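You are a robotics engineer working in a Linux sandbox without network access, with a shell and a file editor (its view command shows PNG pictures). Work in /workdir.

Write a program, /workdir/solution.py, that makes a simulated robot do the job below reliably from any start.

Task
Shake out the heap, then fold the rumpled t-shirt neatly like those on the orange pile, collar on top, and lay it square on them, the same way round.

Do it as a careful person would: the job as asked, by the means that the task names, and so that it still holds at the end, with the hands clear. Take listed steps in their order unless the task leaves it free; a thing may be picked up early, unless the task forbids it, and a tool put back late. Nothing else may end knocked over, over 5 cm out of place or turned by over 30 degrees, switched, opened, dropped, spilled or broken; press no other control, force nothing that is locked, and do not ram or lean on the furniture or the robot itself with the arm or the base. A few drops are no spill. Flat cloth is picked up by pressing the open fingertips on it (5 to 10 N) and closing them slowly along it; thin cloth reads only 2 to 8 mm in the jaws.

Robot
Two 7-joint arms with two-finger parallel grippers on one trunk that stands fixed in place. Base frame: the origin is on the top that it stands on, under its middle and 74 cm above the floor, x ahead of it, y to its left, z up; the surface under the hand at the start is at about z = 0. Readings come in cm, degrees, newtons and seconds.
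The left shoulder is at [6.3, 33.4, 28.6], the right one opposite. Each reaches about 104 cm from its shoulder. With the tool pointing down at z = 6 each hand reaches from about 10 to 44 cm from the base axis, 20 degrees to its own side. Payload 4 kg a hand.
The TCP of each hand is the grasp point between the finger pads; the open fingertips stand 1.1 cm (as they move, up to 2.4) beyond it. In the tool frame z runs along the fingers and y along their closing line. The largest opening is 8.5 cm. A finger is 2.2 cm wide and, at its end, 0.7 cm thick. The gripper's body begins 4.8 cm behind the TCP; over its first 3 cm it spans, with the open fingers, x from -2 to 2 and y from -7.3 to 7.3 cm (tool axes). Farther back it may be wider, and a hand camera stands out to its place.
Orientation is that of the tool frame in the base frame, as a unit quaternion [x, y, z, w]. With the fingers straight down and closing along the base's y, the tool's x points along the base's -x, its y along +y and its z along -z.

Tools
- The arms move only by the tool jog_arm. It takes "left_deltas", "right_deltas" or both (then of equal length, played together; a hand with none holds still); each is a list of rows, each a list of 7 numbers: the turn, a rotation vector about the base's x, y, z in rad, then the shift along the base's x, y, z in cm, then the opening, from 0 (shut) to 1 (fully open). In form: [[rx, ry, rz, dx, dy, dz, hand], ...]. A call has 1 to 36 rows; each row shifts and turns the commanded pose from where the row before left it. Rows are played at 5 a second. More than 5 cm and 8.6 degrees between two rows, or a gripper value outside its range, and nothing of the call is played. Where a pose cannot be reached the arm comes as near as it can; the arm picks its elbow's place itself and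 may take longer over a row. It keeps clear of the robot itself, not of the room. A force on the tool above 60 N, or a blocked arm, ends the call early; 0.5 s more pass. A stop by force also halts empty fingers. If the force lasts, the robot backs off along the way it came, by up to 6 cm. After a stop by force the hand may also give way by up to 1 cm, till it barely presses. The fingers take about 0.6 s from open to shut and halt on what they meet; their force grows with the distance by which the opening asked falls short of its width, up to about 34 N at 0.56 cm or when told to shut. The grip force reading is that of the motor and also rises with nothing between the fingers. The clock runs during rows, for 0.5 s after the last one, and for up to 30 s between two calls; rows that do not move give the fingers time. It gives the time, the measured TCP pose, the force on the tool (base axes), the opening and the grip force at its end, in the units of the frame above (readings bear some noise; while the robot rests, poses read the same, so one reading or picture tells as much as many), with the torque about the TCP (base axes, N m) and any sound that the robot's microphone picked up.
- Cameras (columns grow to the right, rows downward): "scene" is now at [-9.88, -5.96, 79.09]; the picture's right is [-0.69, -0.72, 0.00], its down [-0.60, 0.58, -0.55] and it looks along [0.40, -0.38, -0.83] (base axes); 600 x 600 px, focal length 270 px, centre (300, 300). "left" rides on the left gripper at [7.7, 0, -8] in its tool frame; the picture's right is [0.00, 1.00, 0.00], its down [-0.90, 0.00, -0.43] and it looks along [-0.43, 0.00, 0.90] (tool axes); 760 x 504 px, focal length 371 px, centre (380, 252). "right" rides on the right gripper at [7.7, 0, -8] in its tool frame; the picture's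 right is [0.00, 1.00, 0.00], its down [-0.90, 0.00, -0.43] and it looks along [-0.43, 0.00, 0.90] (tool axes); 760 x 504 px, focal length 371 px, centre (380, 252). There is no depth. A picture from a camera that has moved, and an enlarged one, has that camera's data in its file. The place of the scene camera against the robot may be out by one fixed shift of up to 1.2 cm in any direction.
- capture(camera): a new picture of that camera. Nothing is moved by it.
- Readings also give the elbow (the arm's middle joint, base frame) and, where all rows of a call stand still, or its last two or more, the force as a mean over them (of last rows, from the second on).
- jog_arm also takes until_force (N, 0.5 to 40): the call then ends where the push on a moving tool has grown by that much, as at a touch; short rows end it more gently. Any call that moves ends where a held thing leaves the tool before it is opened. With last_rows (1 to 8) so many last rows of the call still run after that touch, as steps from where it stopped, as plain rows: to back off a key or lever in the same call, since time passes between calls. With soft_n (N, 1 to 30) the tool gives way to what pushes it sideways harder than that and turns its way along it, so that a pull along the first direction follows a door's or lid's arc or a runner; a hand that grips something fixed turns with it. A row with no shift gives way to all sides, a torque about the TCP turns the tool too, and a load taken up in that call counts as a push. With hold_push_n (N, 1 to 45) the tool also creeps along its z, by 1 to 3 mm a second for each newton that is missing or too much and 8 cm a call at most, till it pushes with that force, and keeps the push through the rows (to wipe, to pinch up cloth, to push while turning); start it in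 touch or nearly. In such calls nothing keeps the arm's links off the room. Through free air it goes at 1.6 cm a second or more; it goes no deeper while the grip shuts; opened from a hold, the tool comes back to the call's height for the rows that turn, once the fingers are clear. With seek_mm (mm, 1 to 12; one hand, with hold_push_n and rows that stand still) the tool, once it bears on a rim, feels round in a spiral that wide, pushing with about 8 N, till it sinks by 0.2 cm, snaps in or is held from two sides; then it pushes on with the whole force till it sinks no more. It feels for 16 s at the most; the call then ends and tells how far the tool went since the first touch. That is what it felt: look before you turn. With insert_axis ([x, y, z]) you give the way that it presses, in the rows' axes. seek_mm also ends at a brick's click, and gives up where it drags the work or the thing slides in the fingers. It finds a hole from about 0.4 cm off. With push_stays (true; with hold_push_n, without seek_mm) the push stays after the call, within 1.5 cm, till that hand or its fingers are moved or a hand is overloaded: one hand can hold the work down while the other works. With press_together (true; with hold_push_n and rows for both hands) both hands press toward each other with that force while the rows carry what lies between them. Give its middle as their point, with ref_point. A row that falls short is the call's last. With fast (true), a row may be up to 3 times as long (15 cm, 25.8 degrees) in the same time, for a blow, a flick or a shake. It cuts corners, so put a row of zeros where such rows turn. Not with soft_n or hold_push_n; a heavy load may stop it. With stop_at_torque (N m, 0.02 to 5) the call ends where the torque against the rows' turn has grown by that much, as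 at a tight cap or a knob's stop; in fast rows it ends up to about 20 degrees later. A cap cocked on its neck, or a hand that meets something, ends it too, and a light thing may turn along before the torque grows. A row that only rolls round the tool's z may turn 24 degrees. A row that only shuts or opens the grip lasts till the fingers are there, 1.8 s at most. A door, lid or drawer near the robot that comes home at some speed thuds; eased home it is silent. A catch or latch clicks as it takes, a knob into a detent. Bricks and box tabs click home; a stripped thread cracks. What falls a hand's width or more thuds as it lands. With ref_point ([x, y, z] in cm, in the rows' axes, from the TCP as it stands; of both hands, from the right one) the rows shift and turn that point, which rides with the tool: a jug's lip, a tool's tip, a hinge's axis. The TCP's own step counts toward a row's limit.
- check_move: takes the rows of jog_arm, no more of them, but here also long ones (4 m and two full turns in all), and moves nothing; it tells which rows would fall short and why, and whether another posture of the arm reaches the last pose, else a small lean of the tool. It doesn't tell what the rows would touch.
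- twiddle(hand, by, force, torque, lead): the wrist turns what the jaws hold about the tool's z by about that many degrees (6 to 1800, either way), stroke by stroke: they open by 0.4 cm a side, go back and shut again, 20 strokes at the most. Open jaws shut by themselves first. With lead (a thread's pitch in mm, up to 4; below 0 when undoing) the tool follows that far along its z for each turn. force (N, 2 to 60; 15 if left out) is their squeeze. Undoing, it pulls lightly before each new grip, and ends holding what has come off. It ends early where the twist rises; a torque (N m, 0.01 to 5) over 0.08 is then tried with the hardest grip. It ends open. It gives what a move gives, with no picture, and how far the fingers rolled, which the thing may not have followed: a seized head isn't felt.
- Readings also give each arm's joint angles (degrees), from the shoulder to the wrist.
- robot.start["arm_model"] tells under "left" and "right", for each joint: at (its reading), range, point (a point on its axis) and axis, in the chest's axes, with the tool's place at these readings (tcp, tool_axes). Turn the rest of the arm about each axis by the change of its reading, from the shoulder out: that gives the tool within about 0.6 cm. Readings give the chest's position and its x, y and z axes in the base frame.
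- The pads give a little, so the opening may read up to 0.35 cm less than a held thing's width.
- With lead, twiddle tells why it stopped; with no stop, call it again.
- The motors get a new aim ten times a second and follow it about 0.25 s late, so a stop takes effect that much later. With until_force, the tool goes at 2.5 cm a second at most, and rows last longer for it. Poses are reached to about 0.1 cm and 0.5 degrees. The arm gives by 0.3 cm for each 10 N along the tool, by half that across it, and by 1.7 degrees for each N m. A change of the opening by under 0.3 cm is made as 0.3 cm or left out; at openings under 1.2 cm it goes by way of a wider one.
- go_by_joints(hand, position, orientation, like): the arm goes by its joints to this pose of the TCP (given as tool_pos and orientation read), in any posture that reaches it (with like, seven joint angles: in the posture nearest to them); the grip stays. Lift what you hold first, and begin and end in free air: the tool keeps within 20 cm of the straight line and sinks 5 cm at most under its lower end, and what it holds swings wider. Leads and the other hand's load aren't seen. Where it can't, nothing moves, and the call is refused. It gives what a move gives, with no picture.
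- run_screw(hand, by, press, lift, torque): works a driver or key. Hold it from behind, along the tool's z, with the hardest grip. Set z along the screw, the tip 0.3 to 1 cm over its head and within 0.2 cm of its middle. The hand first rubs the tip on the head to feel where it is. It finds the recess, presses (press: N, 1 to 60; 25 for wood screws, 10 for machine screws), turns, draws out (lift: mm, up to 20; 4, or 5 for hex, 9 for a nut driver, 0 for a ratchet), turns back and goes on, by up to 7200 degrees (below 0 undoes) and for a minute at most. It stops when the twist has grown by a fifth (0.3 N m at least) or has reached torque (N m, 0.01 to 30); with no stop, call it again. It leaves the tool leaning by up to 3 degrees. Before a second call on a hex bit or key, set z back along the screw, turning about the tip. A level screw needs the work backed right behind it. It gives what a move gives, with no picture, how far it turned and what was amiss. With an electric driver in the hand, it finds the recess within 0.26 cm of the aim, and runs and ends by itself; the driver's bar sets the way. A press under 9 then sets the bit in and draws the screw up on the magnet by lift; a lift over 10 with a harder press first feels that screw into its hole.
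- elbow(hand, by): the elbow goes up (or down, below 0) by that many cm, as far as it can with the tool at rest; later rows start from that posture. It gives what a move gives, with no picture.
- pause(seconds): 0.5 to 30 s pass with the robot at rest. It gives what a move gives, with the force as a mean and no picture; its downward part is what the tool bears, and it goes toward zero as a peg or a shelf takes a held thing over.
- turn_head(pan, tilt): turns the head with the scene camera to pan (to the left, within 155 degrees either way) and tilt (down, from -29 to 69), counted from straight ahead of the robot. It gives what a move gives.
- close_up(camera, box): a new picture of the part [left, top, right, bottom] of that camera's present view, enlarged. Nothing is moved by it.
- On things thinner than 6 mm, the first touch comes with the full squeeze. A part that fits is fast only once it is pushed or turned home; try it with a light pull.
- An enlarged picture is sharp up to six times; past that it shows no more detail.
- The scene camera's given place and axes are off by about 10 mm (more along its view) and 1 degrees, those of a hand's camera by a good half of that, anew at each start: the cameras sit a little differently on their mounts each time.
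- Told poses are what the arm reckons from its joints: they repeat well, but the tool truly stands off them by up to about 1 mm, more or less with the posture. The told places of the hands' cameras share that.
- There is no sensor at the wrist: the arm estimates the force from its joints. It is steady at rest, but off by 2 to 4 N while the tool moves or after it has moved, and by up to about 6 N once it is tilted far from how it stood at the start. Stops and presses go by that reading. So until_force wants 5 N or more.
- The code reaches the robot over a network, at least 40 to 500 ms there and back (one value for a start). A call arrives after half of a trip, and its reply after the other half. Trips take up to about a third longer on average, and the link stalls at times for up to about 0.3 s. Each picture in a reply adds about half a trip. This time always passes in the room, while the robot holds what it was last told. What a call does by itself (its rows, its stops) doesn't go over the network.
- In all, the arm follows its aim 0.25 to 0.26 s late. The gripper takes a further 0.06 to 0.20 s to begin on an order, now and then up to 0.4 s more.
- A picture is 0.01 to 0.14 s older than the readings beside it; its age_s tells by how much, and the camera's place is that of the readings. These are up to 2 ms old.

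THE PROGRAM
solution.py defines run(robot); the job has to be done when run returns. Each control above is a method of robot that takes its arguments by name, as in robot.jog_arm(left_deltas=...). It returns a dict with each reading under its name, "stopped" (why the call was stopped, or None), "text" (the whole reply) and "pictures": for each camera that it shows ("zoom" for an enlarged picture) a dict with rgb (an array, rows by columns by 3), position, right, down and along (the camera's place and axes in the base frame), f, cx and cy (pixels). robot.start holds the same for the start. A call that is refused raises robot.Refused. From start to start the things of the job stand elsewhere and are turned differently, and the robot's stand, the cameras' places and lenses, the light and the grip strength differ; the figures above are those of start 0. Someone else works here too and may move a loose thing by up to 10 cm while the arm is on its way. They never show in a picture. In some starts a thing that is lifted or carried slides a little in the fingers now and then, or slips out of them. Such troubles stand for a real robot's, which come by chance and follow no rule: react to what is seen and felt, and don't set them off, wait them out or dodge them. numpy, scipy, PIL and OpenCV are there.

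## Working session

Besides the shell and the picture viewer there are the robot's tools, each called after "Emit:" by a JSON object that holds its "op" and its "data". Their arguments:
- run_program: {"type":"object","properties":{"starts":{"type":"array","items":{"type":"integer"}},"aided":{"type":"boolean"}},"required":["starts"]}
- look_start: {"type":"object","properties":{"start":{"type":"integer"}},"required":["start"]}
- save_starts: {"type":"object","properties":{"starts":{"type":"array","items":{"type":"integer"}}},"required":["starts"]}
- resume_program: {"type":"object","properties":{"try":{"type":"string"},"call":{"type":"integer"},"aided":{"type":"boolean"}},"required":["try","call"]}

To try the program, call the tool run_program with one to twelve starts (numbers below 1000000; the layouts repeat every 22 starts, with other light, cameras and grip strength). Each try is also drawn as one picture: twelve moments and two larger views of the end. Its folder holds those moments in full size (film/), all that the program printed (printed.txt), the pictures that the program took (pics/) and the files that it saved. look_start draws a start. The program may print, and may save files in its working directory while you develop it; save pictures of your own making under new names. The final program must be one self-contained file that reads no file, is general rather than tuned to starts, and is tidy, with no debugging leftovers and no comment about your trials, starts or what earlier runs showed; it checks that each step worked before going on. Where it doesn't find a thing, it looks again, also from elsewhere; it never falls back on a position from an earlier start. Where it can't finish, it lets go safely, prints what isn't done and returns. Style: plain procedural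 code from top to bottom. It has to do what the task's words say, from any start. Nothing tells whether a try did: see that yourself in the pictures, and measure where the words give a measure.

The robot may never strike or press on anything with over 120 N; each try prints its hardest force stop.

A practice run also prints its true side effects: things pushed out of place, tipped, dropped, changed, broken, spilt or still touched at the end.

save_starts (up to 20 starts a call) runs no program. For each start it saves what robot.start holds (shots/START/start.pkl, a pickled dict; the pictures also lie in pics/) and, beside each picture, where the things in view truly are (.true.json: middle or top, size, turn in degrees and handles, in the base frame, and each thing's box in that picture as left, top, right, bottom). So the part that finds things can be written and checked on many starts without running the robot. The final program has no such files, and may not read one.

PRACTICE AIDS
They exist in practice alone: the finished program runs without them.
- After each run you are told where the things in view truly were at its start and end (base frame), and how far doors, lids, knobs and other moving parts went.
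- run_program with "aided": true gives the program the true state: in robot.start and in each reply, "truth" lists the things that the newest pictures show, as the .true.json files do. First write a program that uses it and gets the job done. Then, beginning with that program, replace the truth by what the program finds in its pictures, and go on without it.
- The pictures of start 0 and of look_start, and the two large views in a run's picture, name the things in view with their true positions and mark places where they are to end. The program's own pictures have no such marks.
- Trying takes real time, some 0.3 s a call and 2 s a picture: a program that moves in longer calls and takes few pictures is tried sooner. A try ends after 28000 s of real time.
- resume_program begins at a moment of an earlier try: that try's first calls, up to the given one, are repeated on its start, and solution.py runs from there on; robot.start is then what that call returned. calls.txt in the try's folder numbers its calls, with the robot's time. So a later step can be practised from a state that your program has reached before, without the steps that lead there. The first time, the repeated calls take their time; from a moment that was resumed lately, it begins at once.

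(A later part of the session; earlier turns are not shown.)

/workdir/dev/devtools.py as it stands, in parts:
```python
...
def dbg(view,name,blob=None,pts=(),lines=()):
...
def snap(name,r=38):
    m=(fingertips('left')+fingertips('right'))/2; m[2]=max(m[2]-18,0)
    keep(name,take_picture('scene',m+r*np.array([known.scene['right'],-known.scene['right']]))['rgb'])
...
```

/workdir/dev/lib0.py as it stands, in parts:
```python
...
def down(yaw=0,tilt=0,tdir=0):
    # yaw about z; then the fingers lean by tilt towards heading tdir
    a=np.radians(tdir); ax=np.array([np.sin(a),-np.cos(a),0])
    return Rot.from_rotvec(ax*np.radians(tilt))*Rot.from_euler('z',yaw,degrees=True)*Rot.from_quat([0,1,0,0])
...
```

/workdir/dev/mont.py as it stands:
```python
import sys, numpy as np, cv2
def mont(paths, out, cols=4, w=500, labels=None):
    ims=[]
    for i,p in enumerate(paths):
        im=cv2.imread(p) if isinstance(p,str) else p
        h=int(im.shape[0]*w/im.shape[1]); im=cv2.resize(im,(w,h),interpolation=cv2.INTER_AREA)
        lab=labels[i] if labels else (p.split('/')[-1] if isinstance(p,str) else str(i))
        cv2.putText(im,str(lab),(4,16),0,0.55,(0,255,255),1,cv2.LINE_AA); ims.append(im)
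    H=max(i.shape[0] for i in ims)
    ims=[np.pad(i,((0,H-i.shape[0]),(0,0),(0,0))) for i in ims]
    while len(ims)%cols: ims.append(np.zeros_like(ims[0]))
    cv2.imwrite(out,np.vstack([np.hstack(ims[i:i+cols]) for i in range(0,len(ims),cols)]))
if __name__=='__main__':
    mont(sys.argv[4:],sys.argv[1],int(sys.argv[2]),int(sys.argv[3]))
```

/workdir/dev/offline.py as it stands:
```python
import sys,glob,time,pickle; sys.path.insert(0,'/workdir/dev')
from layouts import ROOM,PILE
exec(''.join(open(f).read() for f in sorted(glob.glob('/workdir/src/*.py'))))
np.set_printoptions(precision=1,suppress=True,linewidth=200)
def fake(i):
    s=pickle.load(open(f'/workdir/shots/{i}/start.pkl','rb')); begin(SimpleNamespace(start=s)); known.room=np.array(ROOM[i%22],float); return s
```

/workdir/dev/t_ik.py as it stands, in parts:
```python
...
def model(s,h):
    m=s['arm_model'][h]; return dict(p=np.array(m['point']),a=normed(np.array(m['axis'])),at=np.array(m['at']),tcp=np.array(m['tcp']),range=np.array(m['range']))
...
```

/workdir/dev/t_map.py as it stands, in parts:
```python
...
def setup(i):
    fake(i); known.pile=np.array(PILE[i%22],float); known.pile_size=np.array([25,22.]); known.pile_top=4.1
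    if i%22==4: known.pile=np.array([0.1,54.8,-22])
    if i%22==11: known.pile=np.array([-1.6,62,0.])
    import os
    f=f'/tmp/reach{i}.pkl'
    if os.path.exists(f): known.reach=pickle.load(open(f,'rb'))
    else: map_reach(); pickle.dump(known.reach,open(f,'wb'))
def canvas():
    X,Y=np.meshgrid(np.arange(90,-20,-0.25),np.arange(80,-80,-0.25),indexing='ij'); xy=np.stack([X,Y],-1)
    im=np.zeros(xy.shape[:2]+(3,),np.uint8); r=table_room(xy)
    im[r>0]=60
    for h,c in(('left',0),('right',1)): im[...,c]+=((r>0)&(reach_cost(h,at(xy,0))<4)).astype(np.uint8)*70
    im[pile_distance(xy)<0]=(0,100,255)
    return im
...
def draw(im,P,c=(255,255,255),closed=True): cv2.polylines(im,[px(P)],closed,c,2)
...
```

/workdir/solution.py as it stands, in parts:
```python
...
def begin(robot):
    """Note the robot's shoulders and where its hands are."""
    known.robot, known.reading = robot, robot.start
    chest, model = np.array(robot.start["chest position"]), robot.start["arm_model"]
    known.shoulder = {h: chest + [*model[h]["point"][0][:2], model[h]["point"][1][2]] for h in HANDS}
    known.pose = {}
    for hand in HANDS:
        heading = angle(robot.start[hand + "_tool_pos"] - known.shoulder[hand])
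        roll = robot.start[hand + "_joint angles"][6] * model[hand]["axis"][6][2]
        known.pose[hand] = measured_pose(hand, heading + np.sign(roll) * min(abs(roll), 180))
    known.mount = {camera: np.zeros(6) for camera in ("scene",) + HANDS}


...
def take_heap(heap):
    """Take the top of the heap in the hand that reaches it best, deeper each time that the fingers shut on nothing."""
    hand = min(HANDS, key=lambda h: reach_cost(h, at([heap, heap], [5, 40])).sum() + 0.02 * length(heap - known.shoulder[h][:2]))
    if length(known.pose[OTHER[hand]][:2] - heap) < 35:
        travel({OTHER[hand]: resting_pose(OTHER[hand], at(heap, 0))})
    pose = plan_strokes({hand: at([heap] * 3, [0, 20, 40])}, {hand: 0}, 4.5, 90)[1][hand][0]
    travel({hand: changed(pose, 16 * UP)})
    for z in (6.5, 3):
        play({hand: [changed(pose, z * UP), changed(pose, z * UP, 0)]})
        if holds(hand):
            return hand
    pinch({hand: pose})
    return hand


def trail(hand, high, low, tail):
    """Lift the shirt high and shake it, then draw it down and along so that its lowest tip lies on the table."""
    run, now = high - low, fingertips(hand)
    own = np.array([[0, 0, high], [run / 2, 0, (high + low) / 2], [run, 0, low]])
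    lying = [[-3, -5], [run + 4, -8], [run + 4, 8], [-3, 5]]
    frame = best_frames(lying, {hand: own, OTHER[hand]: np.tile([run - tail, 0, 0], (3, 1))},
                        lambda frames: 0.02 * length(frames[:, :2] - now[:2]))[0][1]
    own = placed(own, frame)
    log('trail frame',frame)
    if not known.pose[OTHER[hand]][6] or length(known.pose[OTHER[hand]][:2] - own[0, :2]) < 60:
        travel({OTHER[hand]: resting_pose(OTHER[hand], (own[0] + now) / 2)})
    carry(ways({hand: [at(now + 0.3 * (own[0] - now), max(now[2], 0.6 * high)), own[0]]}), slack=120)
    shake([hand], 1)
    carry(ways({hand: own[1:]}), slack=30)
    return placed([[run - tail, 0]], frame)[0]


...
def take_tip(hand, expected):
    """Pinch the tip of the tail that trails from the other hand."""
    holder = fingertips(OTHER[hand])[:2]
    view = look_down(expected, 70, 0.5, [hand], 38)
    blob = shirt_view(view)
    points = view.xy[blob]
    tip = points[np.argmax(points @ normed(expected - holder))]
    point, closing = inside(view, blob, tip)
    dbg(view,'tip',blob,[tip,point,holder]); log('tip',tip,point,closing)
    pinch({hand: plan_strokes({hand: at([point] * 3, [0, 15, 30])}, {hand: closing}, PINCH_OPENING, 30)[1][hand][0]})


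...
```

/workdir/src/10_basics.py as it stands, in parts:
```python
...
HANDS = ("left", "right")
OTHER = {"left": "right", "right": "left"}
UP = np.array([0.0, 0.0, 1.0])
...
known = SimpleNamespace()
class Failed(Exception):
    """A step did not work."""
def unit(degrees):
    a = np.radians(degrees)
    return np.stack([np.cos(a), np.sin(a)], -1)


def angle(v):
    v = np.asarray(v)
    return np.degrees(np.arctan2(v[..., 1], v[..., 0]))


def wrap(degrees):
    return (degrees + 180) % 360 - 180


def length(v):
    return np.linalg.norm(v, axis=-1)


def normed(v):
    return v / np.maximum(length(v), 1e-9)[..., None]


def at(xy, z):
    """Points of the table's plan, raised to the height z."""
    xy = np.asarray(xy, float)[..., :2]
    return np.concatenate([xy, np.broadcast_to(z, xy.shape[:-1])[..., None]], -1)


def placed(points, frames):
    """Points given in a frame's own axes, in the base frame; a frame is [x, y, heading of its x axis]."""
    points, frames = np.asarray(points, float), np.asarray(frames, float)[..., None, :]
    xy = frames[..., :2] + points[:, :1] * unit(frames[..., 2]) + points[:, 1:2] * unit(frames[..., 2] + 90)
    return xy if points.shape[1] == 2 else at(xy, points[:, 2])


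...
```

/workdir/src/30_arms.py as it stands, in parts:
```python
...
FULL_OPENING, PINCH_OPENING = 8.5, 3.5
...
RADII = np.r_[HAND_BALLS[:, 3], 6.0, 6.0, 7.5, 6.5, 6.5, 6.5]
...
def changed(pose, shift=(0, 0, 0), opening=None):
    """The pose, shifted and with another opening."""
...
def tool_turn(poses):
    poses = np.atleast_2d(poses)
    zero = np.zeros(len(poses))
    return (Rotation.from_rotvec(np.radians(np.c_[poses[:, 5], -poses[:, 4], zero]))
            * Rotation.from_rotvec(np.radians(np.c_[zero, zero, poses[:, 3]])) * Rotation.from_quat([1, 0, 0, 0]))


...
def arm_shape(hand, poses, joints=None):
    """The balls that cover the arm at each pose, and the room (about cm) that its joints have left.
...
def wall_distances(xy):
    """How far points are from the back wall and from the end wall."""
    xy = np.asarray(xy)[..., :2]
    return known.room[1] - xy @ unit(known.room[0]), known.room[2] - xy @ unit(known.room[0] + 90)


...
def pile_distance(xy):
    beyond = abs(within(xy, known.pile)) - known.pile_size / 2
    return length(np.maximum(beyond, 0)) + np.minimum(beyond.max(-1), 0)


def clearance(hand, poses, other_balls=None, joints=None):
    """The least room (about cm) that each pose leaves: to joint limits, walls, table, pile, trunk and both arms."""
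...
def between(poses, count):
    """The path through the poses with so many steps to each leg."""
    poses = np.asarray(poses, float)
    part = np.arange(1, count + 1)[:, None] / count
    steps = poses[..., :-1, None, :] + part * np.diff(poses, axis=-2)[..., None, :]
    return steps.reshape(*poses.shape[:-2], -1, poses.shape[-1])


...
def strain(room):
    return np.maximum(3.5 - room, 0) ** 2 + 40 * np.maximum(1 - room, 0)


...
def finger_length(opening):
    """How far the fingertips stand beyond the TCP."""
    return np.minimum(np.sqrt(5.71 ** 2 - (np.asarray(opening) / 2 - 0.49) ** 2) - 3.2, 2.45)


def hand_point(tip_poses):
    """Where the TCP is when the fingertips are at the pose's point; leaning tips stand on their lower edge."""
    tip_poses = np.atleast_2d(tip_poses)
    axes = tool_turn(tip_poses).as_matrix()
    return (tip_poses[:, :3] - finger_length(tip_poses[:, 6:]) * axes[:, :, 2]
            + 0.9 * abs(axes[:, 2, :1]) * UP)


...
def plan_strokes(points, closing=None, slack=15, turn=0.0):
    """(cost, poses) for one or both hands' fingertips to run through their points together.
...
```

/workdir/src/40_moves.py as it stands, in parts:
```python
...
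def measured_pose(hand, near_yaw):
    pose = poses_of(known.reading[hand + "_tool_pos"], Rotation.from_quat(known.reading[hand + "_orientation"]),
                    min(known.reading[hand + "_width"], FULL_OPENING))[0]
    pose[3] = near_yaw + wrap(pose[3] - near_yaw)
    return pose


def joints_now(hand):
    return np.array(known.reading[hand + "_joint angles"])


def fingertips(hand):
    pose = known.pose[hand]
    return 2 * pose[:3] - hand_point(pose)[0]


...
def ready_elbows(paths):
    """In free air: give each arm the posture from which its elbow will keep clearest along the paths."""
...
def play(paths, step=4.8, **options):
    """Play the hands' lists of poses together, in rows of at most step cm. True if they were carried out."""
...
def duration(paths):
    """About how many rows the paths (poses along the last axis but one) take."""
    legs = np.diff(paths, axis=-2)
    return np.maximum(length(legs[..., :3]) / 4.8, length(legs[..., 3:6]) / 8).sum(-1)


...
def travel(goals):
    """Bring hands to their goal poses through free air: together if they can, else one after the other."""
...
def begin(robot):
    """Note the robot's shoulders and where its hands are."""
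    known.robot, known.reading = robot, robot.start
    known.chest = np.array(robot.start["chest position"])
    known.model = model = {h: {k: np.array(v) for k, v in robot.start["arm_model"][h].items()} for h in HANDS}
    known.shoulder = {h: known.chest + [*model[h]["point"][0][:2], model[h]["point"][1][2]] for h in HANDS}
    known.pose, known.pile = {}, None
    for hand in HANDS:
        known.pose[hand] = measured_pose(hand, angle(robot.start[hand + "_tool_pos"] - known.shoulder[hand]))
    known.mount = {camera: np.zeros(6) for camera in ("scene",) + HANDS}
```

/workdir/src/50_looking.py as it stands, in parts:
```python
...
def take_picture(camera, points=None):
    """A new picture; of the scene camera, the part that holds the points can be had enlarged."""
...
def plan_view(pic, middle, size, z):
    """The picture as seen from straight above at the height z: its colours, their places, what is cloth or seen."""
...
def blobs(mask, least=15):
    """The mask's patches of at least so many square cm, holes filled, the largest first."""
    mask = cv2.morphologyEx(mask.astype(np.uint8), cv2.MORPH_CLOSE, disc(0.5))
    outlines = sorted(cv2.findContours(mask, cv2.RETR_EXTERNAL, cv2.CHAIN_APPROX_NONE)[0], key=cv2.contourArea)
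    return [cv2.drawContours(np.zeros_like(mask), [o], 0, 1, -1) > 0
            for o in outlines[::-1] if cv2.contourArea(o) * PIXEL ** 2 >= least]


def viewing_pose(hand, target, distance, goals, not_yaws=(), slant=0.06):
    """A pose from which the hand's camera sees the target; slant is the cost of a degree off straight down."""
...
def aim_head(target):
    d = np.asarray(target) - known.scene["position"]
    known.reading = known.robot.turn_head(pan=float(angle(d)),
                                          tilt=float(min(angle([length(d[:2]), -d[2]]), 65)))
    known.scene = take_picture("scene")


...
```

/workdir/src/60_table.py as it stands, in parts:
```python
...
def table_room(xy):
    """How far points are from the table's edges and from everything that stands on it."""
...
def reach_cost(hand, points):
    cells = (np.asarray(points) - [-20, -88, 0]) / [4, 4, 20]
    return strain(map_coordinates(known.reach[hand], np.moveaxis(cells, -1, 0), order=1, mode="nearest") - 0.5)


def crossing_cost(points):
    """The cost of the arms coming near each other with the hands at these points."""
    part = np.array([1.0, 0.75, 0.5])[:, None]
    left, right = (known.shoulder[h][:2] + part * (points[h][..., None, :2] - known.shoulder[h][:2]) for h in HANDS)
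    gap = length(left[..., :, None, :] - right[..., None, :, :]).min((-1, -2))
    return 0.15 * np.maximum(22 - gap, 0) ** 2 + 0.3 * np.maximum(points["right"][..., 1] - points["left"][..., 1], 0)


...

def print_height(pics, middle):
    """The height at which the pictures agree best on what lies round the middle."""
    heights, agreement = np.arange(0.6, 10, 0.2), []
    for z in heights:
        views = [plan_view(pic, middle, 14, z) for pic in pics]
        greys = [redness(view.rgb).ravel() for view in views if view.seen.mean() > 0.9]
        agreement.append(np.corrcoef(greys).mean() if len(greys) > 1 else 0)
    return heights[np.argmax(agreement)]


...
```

```bash
cd /workdir && python3 - <<'EOF'
p='src/40_moves.py'; s=open(p).read()
s=s.replace('''        known.pose[hand] = measured_pose(hand, angle(robot.start[hand + "_tool_pos"] - known.shoulder[hand]))
''','''        heading = angle(robot.start[hand + "_tool_pos"] - known.shoulder[hand])
        known.pose[hand] = measured_pose(hand, heading + joints_now(hand)[6] * model[hand]["axis"][6][2])
''')
open(p,'w').write(s)

p='src/60_table.py'; s=open(p).read()
i=s.index('def crossing_cost'); j=s.index('def print_height')
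s=s[:i]+'''def pair_cost(left, right):
    """The cost of the two hands running through these points: for their reach, and for coming near each other."""
    part = np.array([1.0, 0.75, 0.5])[:, None]
    arms = [known.shoulder[h][:2] + part * (p[..., None, :2] - known.shoulder[h][:2]) for h, p in zip(HANDS, (left, right))]
    gap = length(arms[0][..., :, None, :] - arms[1][..., None, :, :]).min((-1, -2))
    crossing = 0.15 * np.maximum(20 - gap, 0) ** 2 + 0.3 * np.maximum(right[..., 1] - left[..., 1], 0)
    return reach_cost("left", left).max(-1) + reach_cost("right", right).max(-1) + crossing.max(-1)


def covered(outline):
    """Points a few cm apart that cover the polygon."""
    outline = np.array(outline, float)
    rim = np.vstack([between([a, b], int(length(b - a) / 6) + 1) for a, b in zip(outline, np.roll(outline, -1, 0))])
    return np.vstack([rim] + [rim.mean(0) + part * (rim[::n] - rim.mean(0)) for part, n in ((0.7, 2), (0.35, 4))])


def best_frames(lying, reach, count=1, margin=3.0):
    """(cost, frame) of the best places for a motion that leaves cloth within the outline; reach gives its own cost."""
    lying = np.asarray(lying, float)
    spots = np.stack(np.meshgrid(np.arange(-20, 90, 2.0), np.arange(-80, 80, 2.0)), -1).reshape(-1, 2)
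    spots = spots[table_room(spots) > 4]
    frames = np.c_[np.repeat(spots, 36, 0), np.tile(np.arange(0, 360, 10), len(spots))]
    frames[:, :2] = placed(-lying.mean(0, keepdims=True), frames)[:, 0]
    room = table_room(placed(lying, frames)).min(1)
    frames = frames[room > min(room.max(), margin) - 9]
    cost = reach(frames)
    kept = np.argsort(cost)[:4000]
    frames, room = frames[kept], table_room(placed(covered(lying), frames[kept]))
    cost = cost[kept] + 0.25 * np.maximum(margin - room.min(1), 0) ** 2 + np.maximum(-room, 0).sum(1)
    cost -= 0.05 * room.min(1)
    middles, best = placed(lying.mean(0, keepdims=True), frames)[:, 0], []
    for _ in range(count):
        k = cost.argmin()
        best.append((cost[k], frames[k]))
        cost[length(middles - middles[k]) + abs(wrap(frames[:, 2] - frames[k, 2])) / 4 < 5] = np.inf
    return best


def resting_pose(hand, middle, radius=30):
    """A pose out of the other arm's way in which the arm hides least of the table round the middle."""
    poses = np.array([[*at(known.shoulder[hand][:2] + out * unit(heading), z), heading + roll, *(tilt * unit(heading)),
                       PINCH_OPENING] for out, z, tilt in ((30, 22, 0), (40, 22, 0), (34, 36, 0), (52, 45, 45))
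                      for heading in range(-130, 131, 10) for roll in (-80, 0, 80)])
    other = arm_shape(OTHER[hand], [[*at(middle, 30), angle(middle[:2] - known.shoulder[OTHER[hand]][:2]), 0, 0, 8]])[0]
    spots = at(middle[:2] + covered(radius * unit(np.arange(0, 360, 45))), 0)
    sights = normed(spots[table_room(spots) > 0] - known.scene["position"])
    balls = arm_shape(hand, poses)[0] - known.scene["position"]
    hidden = (length(balls)[..., None] ** 2 - (balls @ sights.T) ** 2 < (RADII[:, None] + 1) ** 2).any(1).mean(1)
    cost = (strain(clearance(hand, poses, other) - 1) + 40 * hidden
            + 0.15 * duration(np.stack([0 * poses + known.pose[hand], poses], 1)))
    return poses[cost.argmin()]


def look_down(target, size, z, hands=HANDS, distance=42):
    """A plan view round the target from whichever of the free hands can look down on it best."""
    target = at(target, z)
    hand = min(hands, key=lambda h: reach_cost(h, target[None] + 30 * UP)[0] + 0.05 * length(target - known.pose[h][:3]))
    goals = {}
    if OTHER[hand] in hands and length(known.pose[OTHER[hand]][:2] - target[:2]) < 0.5 * size + 10:
        goals[OTHER[hand]] = resting_pose(OTHER[hand], target)
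    goals[hand] = viewing_pose(hand, target, distance, goals)
    travel(goals)
    return plan_view(take_picture(hand), target, size, z)


def watch(middle, size, z):
    """A plan view round the middle from the scene camera, with both arms out of its sight."""
    middle = at(middle, z)
    travel({h: resting_pose(h, middle, 0.4 * size) for h in HANDS})
    if normed(middle - known.scene["position"]) @ known.scene["along"] < 0.94:
        aim_head(middle)
    return plan_view(take_picture("scene", middle + at(0.5 * size * unit(np.arange(0, 360, 30)), 0)), middle, size, z)


'''+s[j:]
open(p,'w').write(s)
EOF
cat > src/70_grips.py <<'EOF'
# ---------------------------------------------------------------- gripping cloth

INSET = 3.3  # cm from the cloth's edge to where the fingers meet in a pinch


def holds(hand):
    return known.pose[hand][6] == 0 and known.reading[hand + "_width"] > 0.1


def check_holds(hands):
    if not all(holds(hand) for hand in hands):
        raise Failed("the shirt slipped from the fingers")


def pinch(paths, outward, opening=PINCH_OPENING):
    """Press the open fingertips on the cloth at the start of the paths and close them slowly along it.

    The inner finger stays where it is, while the outer one sweeps the cloth's edge in to it.
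    """
    sweeps, poses = {}, {}
    for hand, path in paths.items():
        across, along = tool_turn(path[0]).as_matrix()[0].T[1:]
        sweeps[hand] = across * np.sign(across[:2] @ unit(outward[hand])) * opening / 2
        poses[hand] = changed(path[0], sweeps[hand] + along * (finger_length(0) - finger_length(opening)), opening)
    travel({h: changed(poses[h], 9 * UP) for h in paths})
    ready_elbows(paths)
    play({h: [changed(poses[h], 0.6 * UP)] for h in paths})
    parts = np.r_[0, 0, 0, 0, np.linspace(0, 1, 8), 1, 1]
    play({h: [changed(known.pose[h], -k * sweeps[h], (1 - k) * opening) for k in parts] for h in paths}, hold_push_n=8)
    check_holds(paths)


def follow(paths, step=4.8, **options):
    """Play the paths of hands that hold cloth. True if they were carried out."""
    done = play({h: changed(path, opening=0) for h, path in paths.items()}, step, **options)
    check_holds(paths)
    return done


def carry(points, slack=0):
    """Move the holding hands' fingertips through their points."""
    paths = plan_strokes({h: np.vstack([fingertips(h), points[h]]) for h in points}, slack=slack)[1]
    follow({h: path[1:] for h, path in paths.items()})


def spaced(points, spacing=12.0):
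    """The hands' lists of points, with more put into their long legs."""
    points = {h: np.asarray(p, float) for h, p in points.items()}
    counts = np.ceil(np.max([length(np.diff(p[:, :3], axis=0)) for p in points.values()], 0) / spacing + 1e-6)
    return {h: np.vstack([p[:1]] + [between(p[i:i + 2], int(n)) for i, n in enumerate(counts)]) for h, p in points.items()}


def release(hands, rise=7.0):
    """Open the fingers and take them up and out of the cloth."""
    opened = {h: changed(known.pose[h], opening=PINCH_OPENING) for h in hands}
    back = {h: -tool_turn(opened[h]).apply(UP)[0] for h in hands}
    play({h: [opened[h], opened[h], changed(opened[h], rise * normed(back[h] + 0.3 * UP))] for h in hands})


def shake(hands, times=1):
    """Shake the hanging shirt with quick strokes down and up."""
    follow({h: [changed(known.pose[h], -drop * UP) for drop in (11, 11, 0, 0) * times] for h in hands}, 14, fast=True)


EOF
cat > src/75_shirt.py <<'EOF'
# ---------------------------------------------------------------- the shirt's shape
# In the shirt's own frame the hem lies along x and the collar toward y.

HALF_OUTLINE = np.array([[17.7, 0], [17.6, 29.6], [21, 27.6], [27, 36.3], [17.3, 43.8], [6, 47.2], [0, 45.8]])
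OUTLINE = np.vstack([HALF_OUTLINE, HALF_OUTLINE[-2::-1] * [-1, 1]])
SIDE_GRIPS = np.array([[17.7 - INSET, 1.8], [26.6 - INSET, 35.8]])  # at the hem's corner and at the sleeve's tip
SIDE_FOLD, HALF_FOLD = 10.75, 22.3


def shirt_view(view):
    """The largest patch of cloth in the plan view that is not the pile."""
    found = blobs(view.cloth & (pile_distance(view.xy) > 1.5) & (np.minimum(*wall_distances(view.xy)) > -8))
    if not found:
        raise Failed("the shirt was not seen")
    return found[0]


EOF
cat > src/80_opening.py <<'EOF'
# ---------------------------------------------------------------- opening the heap out

def take_heap(heap):
    """Take the top of the heap in the hand that reaches it best, deeper each time that the fingers shut on nothing."""
    hand = min(HANDS, key=lambda h: reach_cost(h, at([heap, heap], [5, 40])).sum() + 0.02 * length(heap - known.shoulder[h][:2]))
    if length(known.pose[OTHER[hand]][:2] - heap) < 35:
        travel({OTHER[hand]: resting_pose(OTHER[hand], at(heap, 0))})
    path = plan_strokes({hand: at([heap] * 3, [0, 20, 40])}, {hand: 0}, 90)[1][hand]
    pose = changed(path[0], opening=4.5)
    travel({hand: changed(pose, 16 * UP)})
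    ready_elbows({hand: changed(path, 5 * UP)})
    for z in (6.5, 3):
        play({hand: [changed(pose, z * UP), changed(pose, z * UP, 0)]})
        if holds(hand):
            return hand
    pinch({hand: path}, {hand: pose[3] + 90})
    return hand


def trail(hand, high, low, tail):
    """Lift the shirt high and shake it, then draw it down and along so that its lowest tip lies on the table."""
    run, now, other = high - low, fingertips(hand), OTHER[hand]
    own = np.array([[0, 0, high], [run / 2, 0, (high + low) / 2], [run, 0, low]])

    def reach(frames):
        points = {hand: placed(own, frames), other: placed([[run - tail, 0, 0]] * 3, frames)}
        return (pair_cost(*(points[h][:, 2:] for h in HANDS)) + reach_cost(hand, points[hand]).max(1)
                + 0.02 * length(frames[:, :2] - now[:2]))

    frame = best_frames([[-3, -5], [run + 4, -8], [run + 4, 8], [-3, 5]], reach)[0][1]
    own = placed(own, frame)
    log('trail frame',frame)
    if min(length(known.pose[other][:2] - point[:2]) for point in (now, *own)) < 40:
        travel({other: resting_pose(other, (own[0] + now) / 2)})
    carry(spaced({hand: [at(now + 0.3 * (own[0] - now), max(now[2], 0.6 * high)), own[0]]}), slack=120)
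    shake([hand])
    carry(spaced({hand: own[1:]}), slack=30)
    return placed([[run - tail, 0]], frame)[0]


def take_corner(hand, view, blob, corner):
    """Pinch a corner of the patch of cloth."""
    points = view.xy[blob]
    outward = normed(corner - points[length(points - corner) < 5].mean(0))
    way = {hand: angle(outward)}
    pinch(plan_strokes({hand: at([corner - INSET * outward] * 3, [0, 15, 30])}, way, 30)[1], way)


def take_tip(hand, expected):
    """Pinch the tip of the tail that trails from the other hand."""
    holder = fingertips(OTHER[hand])[:2]
    view = look_down(expected, 70, 0.5, [hand], 38)
    blob = shirt_view(view)
    points = view.xy[blob]
    tip = points[np.argmax(points @ normed(expected - holder))]
    dbg(view,'tip',blob,[tip,holder]); log('tip',tip)
    take_corner(hand, view, blob, tip)


def stretch():
    """Draw the hands apart until the cloth between them is taut, then ease it. Gives how far apart they are."""
    out = normed(fingertips("left") - fingertips("right"))
    for _ in range(3):
        if not follow({h: [changed(known.pose[h], 4.5 * sign * out)] for h, sign in SIGNS.items()}, until_force=6):
            break
    log('stretch',length(fingertips("left") - fingertips("right")))
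    return length(fingertips("left") - fingertips("right")) - 1.5


def lay_down_points(rest, toward, drop, floor=0.0):
    """Where a hand hangs cloth of that drop, where the cloth touches, and the way down to near its resting place."""
    return np.array([at(rest + way * toward, floor + z) for way, z in
                     ((drop + 2.5, drop + 4), (drop + 2, drop - 1), (drop / 2 + 2, drop / 2 + 2.5), (1.5, 6))])


def plan_hanging(starts, ends, closing=None, slack=15, gather=6.0):
    """Plan to lift the cloth at the starts and bring it to the first of the ends, gathered a little, and on."""
    tops = np.array([ends[h][0] for h in HANDS])
    tops += np.outer([-0.5, 0.5], gather * normed(tops[0] - tops[1]))
    turn = wrap(angle(tops[0] - tops[1]) - angle(starts["left"] - starts["right"]))
    if abs(wrap(angle(starts["left"] - starts["right"]) - 90) + turn) > 180:
        turn -= 360 * np.sign(turn)
    middle, half = (starts["left"] + starts["right"]) / 2, (starts["left"] - starts["right"]) / 2
    parts, rises = np.array([0, 0, 0.1, 0.4, 0.7, 1]), np.array([0, 0.15, 0.5, 0.8, 0.95, 1])
    middles = middle + np.c_[parts, parts, rises] * (tops.mean(0) - middle)
    widths = np.minimum(np.interp(parts, [0, 1], [length(half[:2]), length(tops[0] - tops[1]) / 2]), length(tops[0] - tops[1]) / 2)
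    halves = at(widths[:, None] * unit(angle(half) + parts * turn), (1 - rises) * half[2])
    halves[0] = half
    points = {h: np.vstack([middles + sign * halves, ends[h]]) for h, sign in SIGNS.items()}
    return plan_strokes(points, closing, slack, np.r_[parts, np.ones(len(ends["left"]))] * turn)


def hang(paths):
    """Lift the shirt along the first part of the paths and stretch it. Gives the span and the rest, fitted to it."""
    follow({h: path[1:6] for h, path in paths.items()})
    tips = {h: 2 * paths[h][6, :3] - hand_point(paths[h][6])[0] for h in HANDS}
    span, planned = stretch(), tips["left"] - tips["right"]
    return span, {h: changed(paths[h][6:], sign * (span - length(planned)) / 2 * normed(planned)) for h, sign in SIGNS.items()}


def shake_and_lay(paths):
    follow({h: [changed(paths[h][0], -drop * UP) for drop in (0, 0, 11, 11, 0, 0, 11, 11, 0, 0)] for h in HANDS}, 14, fast=True)
    snap('hang')
    follow({h: path[1:] for h, path in paths.items()}, 4.0)
    release(HANDS)


def spread_places(span, drop):
    """Frames and hands' points for laying down whatever hangs between the hands, the best first."""
    options = []
    for side in (1, -1):
        rests = {h: np.array([sign * span / 2, 0]) for h, sign in SIGNS.items()}
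        points = {h: np.vstack([lay_down_points(rests[h], np.array([0, side]), drop), at(rests[h], 1)]) for h in HANDS}
        lying = np.array([[-span / 2, 0], [span / 2, 0], [18, side * drop], [-18, side * drop]])

        def reach(frames):
            far = placed([[x, side * (drop - 3), 0] for x in (-15, 0, 15)], frames)
            return (pair_cost(*(placed(points[h], frames) for h in HANDS))
                    + 0.3 * np.minimum(*(reach_cost(h, far) for h in HANDS)).sum(1))

        options += [(cost, frame, side, {h: placed(points[h], frame) for h in HANDS})
                    for cost, frame in best_frames(lying, reach, 2)]
    return sorted(options, key=lambda option: option[0])


def spread(places):
    """Shake the shirt out between the hands and lay it down. Gives the two held points and the side it lies to."""
    starts = {h: fingertips(h) for h in HANDS}
    for place in places:
        cost, paths = plan_hanging(starts, place[3], slack=90, gather=10)
        log('spread',place[:3],cost)
        if cost < 60:
            break
    span, paths = hang(paths)
    shake_and_lay(paths)
    return placed([[span / 2, 0], [-span / 2, 0]], place[1]), unit(place[1][2] + 90 * place[2])


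EOF
cat > src/85_folding.py <<'EOF'
# ---------------------------------------------------------------- folding
# The shirt is folded face down. Its second side to be folded lies toward side * x.

def arc(start, crease, heights=(0.55, 0.75, 0.55), land=1.2):
    """Points over which a held point goes to its mirror image beyond the nearest point of the crease."""
    start, crease = np.asarray(start, float), np.asarray(crease, float)
    rise = length(start - crease) * np.array(heights) + 2
    return at(crease + np.outer([0.65, 0, -0.65, -1], start - crease), np.r_[rise, land])


def first_fold_points(side):
    """For the hem's corner and the sleeve: the points that lay the shirt down and fold that side over."""
    grips = SIDE_GRIPS * [-side, 1]
    toward = unit(angle(grips[1] - grips[0]) - 90 * side)
    drop = (OUTLINE @ toward).max() - grips[0] @ toward
    points = np.array([np.vstack([lay_down_points(grip, toward, drop), arc(grip, [-side * SIDE_FOLD, grip[1]])])
                       for grip in grips])
    points[0, 3] = at(grips[0] + 0.6 * toward, 3.5)
    return points


def second_fold_points(side, crease=SIDE_FOLD):
    return np.array([np.vstack([at(grip, 0), arc(grip, [side * crease, grip[1]], land=1.6)])
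                     for grip in SIDE_GRIPS * [side, 1]])


def half_fold_points(middle=0.0):
    return np.array([np.vstack([[x, INSET, 0], arc([x, INSET], [x, HALF_FOLD], land=2.2)])
                     for x in (middle - 7.6, middle + 7.6)])


def plan_pair(points, frame, outward, slack=15):
    """(cost, paths, outward) for pinching at the start of two lists of points, with the hands the better way round."""
    points = [placed(p, frame) for p in points]
    orders = sorted([points, points[::-1]], key=lambda pair: pair_cost(*pair))
    way = dict.fromkeys(HANDS, frame[2] + outward)
    plans = [plan_strokes(dict(zip(HANDS, pair)), way, slack) for pair in orders
             if pair_cost(*pair) < pair_cost(*orders[0]) + 12]
    return (*min(plans, key=lambda plan: plan[0]), way)


def folding_place(side, hem_hand):
    """(cost, frame) of the best place to fold the shirt when that hand lays its hem down."""
    first, later = first_fold_points(side), (second_fold_points(side), half_fold_points())
    first = first if hem_hand == "left" else first[::-1]
    lying = np.array([[17.7, 0], [17.7, 28], [27, 36.3], [17.3, 43.8], [6, 47.2], [-13, 46], [-13, 0]]) * [side, 1]

    def reach(frames):
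        cost = pair_cost(*(placed(p[[0, 2, 3, -1]], frames) for p in first))
        for points in later:
            a, b = (placed(p[::2], frames) for p in points)
            cost += np.minimum(pair_cost(a, b), pair_cost(b, a))
        return cost

    options = []
    for rough, frame in best_frames(lying, reach, 4):
        costs = [plan_strokes({h: placed(p[::-1], frame) for h, p in zip(HANDS, first)}, dict.fromkeys(HANDS, frame[2]))[0],
                 plan_pair(later[0], frame, 0)[0], plan_pair(later[1], frame, 90)[0]]
        log('   place',side,hem_hand,round(rough,1),frame,np.array(costs))
        options.append((rough + sum(costs), frame))
    return min(options, key=lambda option: option[0])


EOF
sed -i 's/^OTHER = .*/&\nSIGNS = {"left": 1, "right": -1}/' src/10_basics.py
cat > dev/t_place.py <<'EOF'
__name__='x'; exec(open('/workdir/dev/t_map.py').read())
def log(*a): LOG.append(a)
ims=[];labs=[]
for i in map(int,sys.argv[2:]):
    setup(i); im=canvas(); t=time.time()
    for side in(1,-1):
        for hh in HANDS:
            LOG=[]; c,f=folding_place(side,hh); b=[l for l in LOG if l[4] is f or (l[4]==f).all()][0]
            print(i,side,hh,round(c),b[3:],[round(l[3]+l[5].sum()) for l in LOG])
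            if c<150: draw(im,placed(np.array([[17.7, 0], [17.7, 28], [27, 36.3], [17.3, 43.8], [6, 47.2], [-11, 46], [-11, 0]]) * [side, 1],f),(255,255*(side>0),255*(hh=='left')))
    print(round(time.time()-t),flush=True); ims.append(im); labs.append(i)
mont(ims,sys.argv[1],4,420,labs)
EOF
(python3 dev/t_place.py /tmp/m1.png 0 1 2 4 > /tmp/a.txt & python3 dev/t_place.py /tmp/m2.png 8 17 20 11 > /tmp/b.txt; wait); cat /tmp/a.txt /tmp/b.txt; python3 dev/mont.py /tmp/m.png 1 1680 /tmp/m1.png /tmp/m2.png
```

```text
0 1 left 104 (np.float64(63.9), array([ 19.5,  19. , 230. ]), array([15.7,  8.9, 15. ])) [104, 399, 180, 377]
0 1 right 153 (np.float64(41.6), array([ 15. , -20.5, 320. ]), array([37.1,  6.5, 68.2])) [153, 190, 167, 192]
0 -1 left 160 (np.float64(67.5), array([ 14.2,  18.6, 210. ]), array([50.1,  6.6, 35.6])) [160, 181, 168, 188]
0 -1 right 129 (np.float64(73.9), array([ 19.5, -27. , 310. ]), array([19. ,  6.9, 29.6])) [141, 179, 129, 278]
8
1 1 left 184 (np.float64(35.2), array([52.8,  5.5, 90. ]), array([92.4, 16.7, 40. ])) [234, 198, 225, 184]
1 1 right 124 (np.float64(62.3), array([ 14.8,   7. , 300. ]), array([29.8,  3. , 28.6])) [205, 479, 124, 212]
1 -1 left 254 (np.float64(20.3), array([ 12.2,  10.6, 260. ]), array([ 31.4,   6.4, 195.8])) [365, 254, 341, 626]
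1 -1 right 111 (np.float64(44.9), array([57.8,  7.4, 80. ]), array([24. ,  9.9, 32.3])) [111, 783, 741, 138]
9
2 1 left 287 (np.float64(34.8), array([ 57.9,  15.8, 110. ]), array([ 38.6,  29.2, 184.2])) [299, 287, 366, 289]
2 1 right 208 (np.float64(138.9), array([ 14.8,  11. , 300. ]), array([37.2,  3.1, 29.3])) [285, 237, 464, 209]
2 -1 left 275 (np.float64(87.6), array([ 12.5,  20. , 230. ]), array([ 43.6,  28.7, 114.8])) [653, 589, 557, 275]
2 -1 right 614 (np.float64(78.5), array([ 20. , -13.5, 320. ]), array([ 46.2,  47.7, 441.4])) [1256, 701, 614, 876]
9
4 1 left 826 (np.float64(175.2), array([  5.9,  -0.2, 250. ]), array([ 53.3, 297.9, 299.1])) [1065, 825, 926, 975]
4 1 right 1416 (np.float64(296.2), array([ 33.8,  18.1, 160. ]), array([684.8, 247.7, 187.8])) [2017, 2342, 1995, 1416]
4 -1 left 1766 (np.float64(296.2), array([ 33.8, -18.1,  20. ]), array([924.1, 220.4, 325.3])) [1803, 1879, 1935, 1766]
4 -1 right 1043 (np.float64(151.9), array([  5.9,   0.2, 290. ]), array([200.5, 400.7, 290. ])) [1043, 1196, 1126, 1222]
8
8 1 left 86 (np.float64(47.7), array([ 19.5,  17. , 230. ]), array([14. ,  9.3, 15.1])) [86, 360, 409, 358]
8 1 right 116 (np.float64(63.0), array([ 22.2, -26.6, 330. ]), array([24.5,  4.8, 23.4])) [164, 791, 165, 116]
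8 -1 left 106 (np.float64(43.3), array([ 46. ,   5.5, 140. ]), array([41.6,  7.8, 13.5])) [106, 139, 139, 146]
8 -1 right 125 (np.float64(71.2), array([ 19.5, -27. , 310. ]), array([17.8,  6.7, 29.6])) [150, 164, 125, 287]
8
17 1 left 231 (np.float64(21.3), array([ 57.9,  15.8, 110. ]), array([ 37.2,  11.2, 161.6])) [231, 246, 271, 263]
17 1 right 148 (np.float64(77.3), array([ 16.8,  11. , 300. ]), array([35.4,  3. , 31.9])) [148, 265, 271, 170]
17 -1 left 417 (np.float64(104.7), array([ 12.1,   9.8, 250. ]), array([ 54.3,  10.2, 247.4])) [672, 544, 605, 417]
17 -1 right 208 (np.float64(97.6), array([59.8, 11.4, 80. ]), array([42.3, 14.1, 54.3])) [1275, 863, 813, 208]
8
20 1 left 243 (np.float64(19.3), array([ 57.9,  15.8, 110. ]), array([ 37.8,  13. , 172.8])) [243, 274, 271, 245]
20 1 right 198 (np.float64(56.7), array([ 45. , -11.2,  30. ]), array([31.6, 23.4, 86.5])) [240, 198, 244, 280]
20 -1 left 213 (np.float64(11.9), array([ 14.8,  21. , 240. ]), array([ 29.8, 132.4,  38.8])) [213, 855, 626, 580]
20 -1 right 105 (np.float64(24.8), array([ 22. ,  -9.5, 320. ]), array([36.7,  9.7, 33.3])) [105, 146, 255, 1191]
9
11 1 left 826 (np.float64(175.2), array([  5.9,  -0.2, 250. ]), array([ 53.3, 297.9, 299.1])) [1065, 825, 926, 975]
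11 1 right 1416 (np.float64(296.2), array([ 33.8,  18.1, 160. ]), array([684.8, 247.7, 187.8])) [2017, 2342, 1995, 1416]
11 -1 left 1766 (np.float64(296.2), array([ 33.8, -18.1,  20. ]), array([924.1, 220.4, 325.3])) [1803, 1879, 1935, 1766]
11 -1 right 1043 (np.float64(151.9), array([  5.9,   0.2, 290. ]), array([200.5, 400.7, 290. ])) [1043, 1196, 1126, 1222]
7
```

View /tmp/m.png

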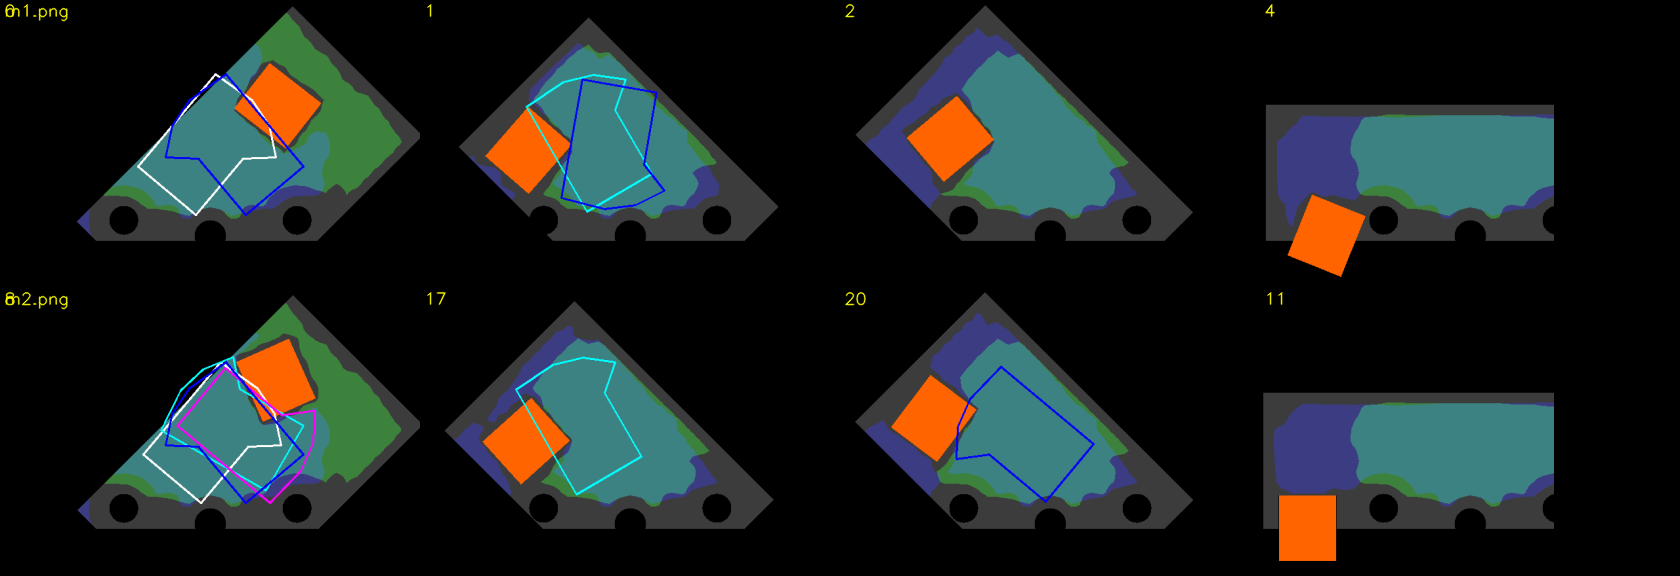

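```bash
cd /workdir && python3 - <<'EOF'
p='src/85_folding.py'; s=open(p).read()
i=s.index('def first_fold_points'); j=s.index('def second_fold_points')
s=s[:i]+'''def first_fold_points(side):
    """For the hem's corner and the sleeve: the points that lay the shirt down and fold that side over."""
    grips = SIDE_GRIPS * [-side, 1]
    toward = unit(angle(grips[1] - grips[0]) - 90 * side)
    drop = (OUTLINE @ toward).max() - grips[0] @ toward
    points = []
    for grip, heights in zip(grips, ((9, 6), (23, 16))):
        crease = np.array([-side * SIDE_FOLD, grip[1]])
        points.append(np.vstack([lay_down_points(grip, toward, drop)[:2], at([crease] * 2, heights), arc(grip, crease)[1:]]))
    points = np.array(points)
    return np.insert(points, 2, points[:, 1:3].mean(1), 1)


'''+s[j:]
i=s.index('def half_fold_points'); j=s.index('def plan_pair')
s=s[:i]+'''def half_fold_points(xs=(0.0,)):
    return np.array([np.vstack([[x, INSET, 0], arc([x, INSET], [x, HALF_FOLD], land=2.2)]) for x in xs])


def plan_single(points, frame, outward, slack=15, turn=0.0):
    """(cost, paths, outward) for pinching at the first of the points with the hand that does it better."""
    way = dict.fromkeys(HANDS, frame[2] + outward)
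    return (*min((plan_strokes({h: placed(points, frame)}, way, slack, turn) for h in HANDS), key=lambda plan: plan[0]), way)


'''+s[j:]
i=s.index('def folding_place')
s=s[:i]+'''def folding_place(side, hem_hand):
    """(cost, frame) of the best place to fold the shirt when that hand lays its hem down."""
    first, second, half = first_fold_points(side), second_fold_points(side), half_fold_points()[0]
    first = first if hem_hand == "left" else first[::-1]
    lying = np.array([[17.7, 0], [17.7, 28], [21, 27.6], [27, 36.3], [17.3, 43.8], [6, 47.2], [-10.5, 46], [-10.5, 0]]) * [side, 1]

    def reach(frames):
        a, b = (placed(p[::2], frames) for p in second)
        return (pair_cost(*(placed(p[[0, 2, 4, -1]], frames) for p in first)) + np.minimum(pair_cost(a, b), pair_cost(b, a))
                + np.minimum(*(reach_cost(h, placed(half[::2], frames)).max(1) for h in HANDS)))

    options = []
    for rough, frame in best_frames(lying, reach, 4, 1.5):
        costs = [plan_strokes({h: placed(p[::-1], frame) for h, p in zip(HANDS, first)}, dict.fromkeys(HANDS, frame[2]))[0],
                 plan_pair(second, frame, 0)[0], plan_single(half, frame, 90)[0]]
        log('   place',side,hem_hand,round(rough,1),frame,np.array(costs))
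        options.append((rough + sum(costs), frame))
    return min(options, key=lambda option: option[0])


'''
open(p,'w').write(s)
EOF
sed -i 's/b\[3:\]/float(b[3]),b[4],b[5]/; s/if c<150/if c<120/' dev/t_place.py
(python3 dev/t_place.py /tmp/m1.png 0 1 2 4 > /tmp/a.txt & python3 dev/t_place.py /tmp/m2.png 8 17 20 5 > /tmp/b.txt; wait); cat /tmp/a.txt /tmp/b.txt; python3 dev/mont.py /tmp/m.png 1 1680 /tmp/m1.png /tmp/m2.png
```

```text
0 1 left 60 31.2 [ 19.   20.6 230. ] [16.9  9.2  2.5] [60, 172, 82, 116]
0 1 right 66 24.9 [ 26.4 -44.   10. ] [29.3  8.   3.7] [102, 88, 66, 75]
0 -1 left 70 28.5 [ 16.1  17.2 200. ] [31.3  6.1  4. ] [104, 188, 70, 85]
0 -1 right 56 28.7 [ 19.  -26.6 310. ] [17.7  6.8  2.5] [99, 90, 56, 70]
6
1 1 left 37 8.6 [ 66.8  24.2 130. ] [19.4  6.3  2.9] [37, 54, 55, 42]
1 1 right 46 5.9 [ 26.4 -22.   10. ] [31.5  5.6  2.7] [46, 62, 63, 48]
1 -1 left 74 7.4 [ 13.4  11.7 250. ] [25.8 34.1  6.2] [73, 91, 202, 159]
1 -1 right 46 10.0 [ 23.8 -20.8 320. ] [28.5  7.1  0.4] [46, 46, 59, 79]
5
2 1 left 50 15.9 [ 68.6  31.  140. ] [31.   2.4  0.6] [50, 50, 73, 210]
2 1 right 61 21.5 [ 33.7 -18.6  20. ] [22.5 12.3  4.5] [65, 70, 211, 61]
2 -1 left 64 18.0 [ 12.   10.4 260. ] [28.8  9.3  7.4] [86, 63, 464, 92]
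2 -1 right 56 9.7 [ 19.  -18.6 310. ] [32.4 11.4  3. ] [56, 58, 92, 235]
5
4 1 left 297 72.1 [ 13.   20.6 230. ] [ 34.4 178.6  12. ] [297, 372, 885, 516]
4 1 right 361 81.1 [ 10.5 -16.3 350. ] [263.9   9.3   7.1] [1234, 1116, 361, 949]
4 -1 left 361 91.8 [ 13.3  14.6 180. ] [253.5  10.    6.1] [1157, 565, 801, 361]
4 -1 right 163 13.2 [ 24.3   5.4 340. ] [91.4 53.5  5.3] [163, 167, 182, 663]
5
8 1 left 49 21.1 [ 19.   18.6 230. ] [15.4 10.6  2.4] [49, 90, 75, 83]
8 1 right 42 2.9 [ 31.7 -50.6  20. ] [30.8  5.9  2.4] [42, 44, 61, 69]
8 -1 left 98 13.9 [ 18.5  -9.7 190. ] [74.7  5.6  3.8] [99, 204, 98, 138]
8 -1 right 44 11.2 [ 14.6 -23.6 300. ] [17.  10.8  5.2] [44, 54, 53, 72]
7
17 1 left 45 9.2 [ 66.8  24.2 130. ] [31.   4.2  0.6] [48, 45, 49, 62]
17 1 right 49 6.9 [ 24.4 -20.   10. ] [30.4  8.   4. ] [49, 103, 50, 65]
17 -1 left 58 16.4 [ 12.   10.4 260. ] [28.8  6.3  6.9] [70, 58, 105, 98]
17 -1 right 58 9.6 [ 19.  -18.6 310. ] [29.  16.8  2.9] [58, 69, 75, 73]
5
20 1 left 43 11.2 [ 64.1  21.  120. ] [23.1  8.3  0.7] [60, 46, 43, 62]
20 1 right 38 3.9 [ 28.4 -16.   10. ] [23.8  8.   2.1] [38, 47, 41, 53]
20 -1 left 77 20.4 [ 35.   34.1 150. ] [28.5  7.8 20.5] [307, 294, 209, 77]
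20 -1 right 32 2.2 [ 21.  -14.6 310. ] [23.4  6.   0.5] [32, 36, 43, 82]
5
5 1 left 33 9.5 [ 68.8  30.2 130. ] [12.6 10.2  0.7] [34, 36, 33, 38]
5 1 right 34 2.7 [ 23.3 -14.6   0. ] [22.6  6.7  2.4] [34, 37, 36, 40]
5 -1 left 47 6.2 [ 37.   32.1 150. ] [28.   1.7 11.3] [199, 81, 47, 50]
5 -1 right 27 1.7 [ 27.8 -12.8 320. ] [20.4  4.4  0.3] [27, 27, 42, 34]
7
```

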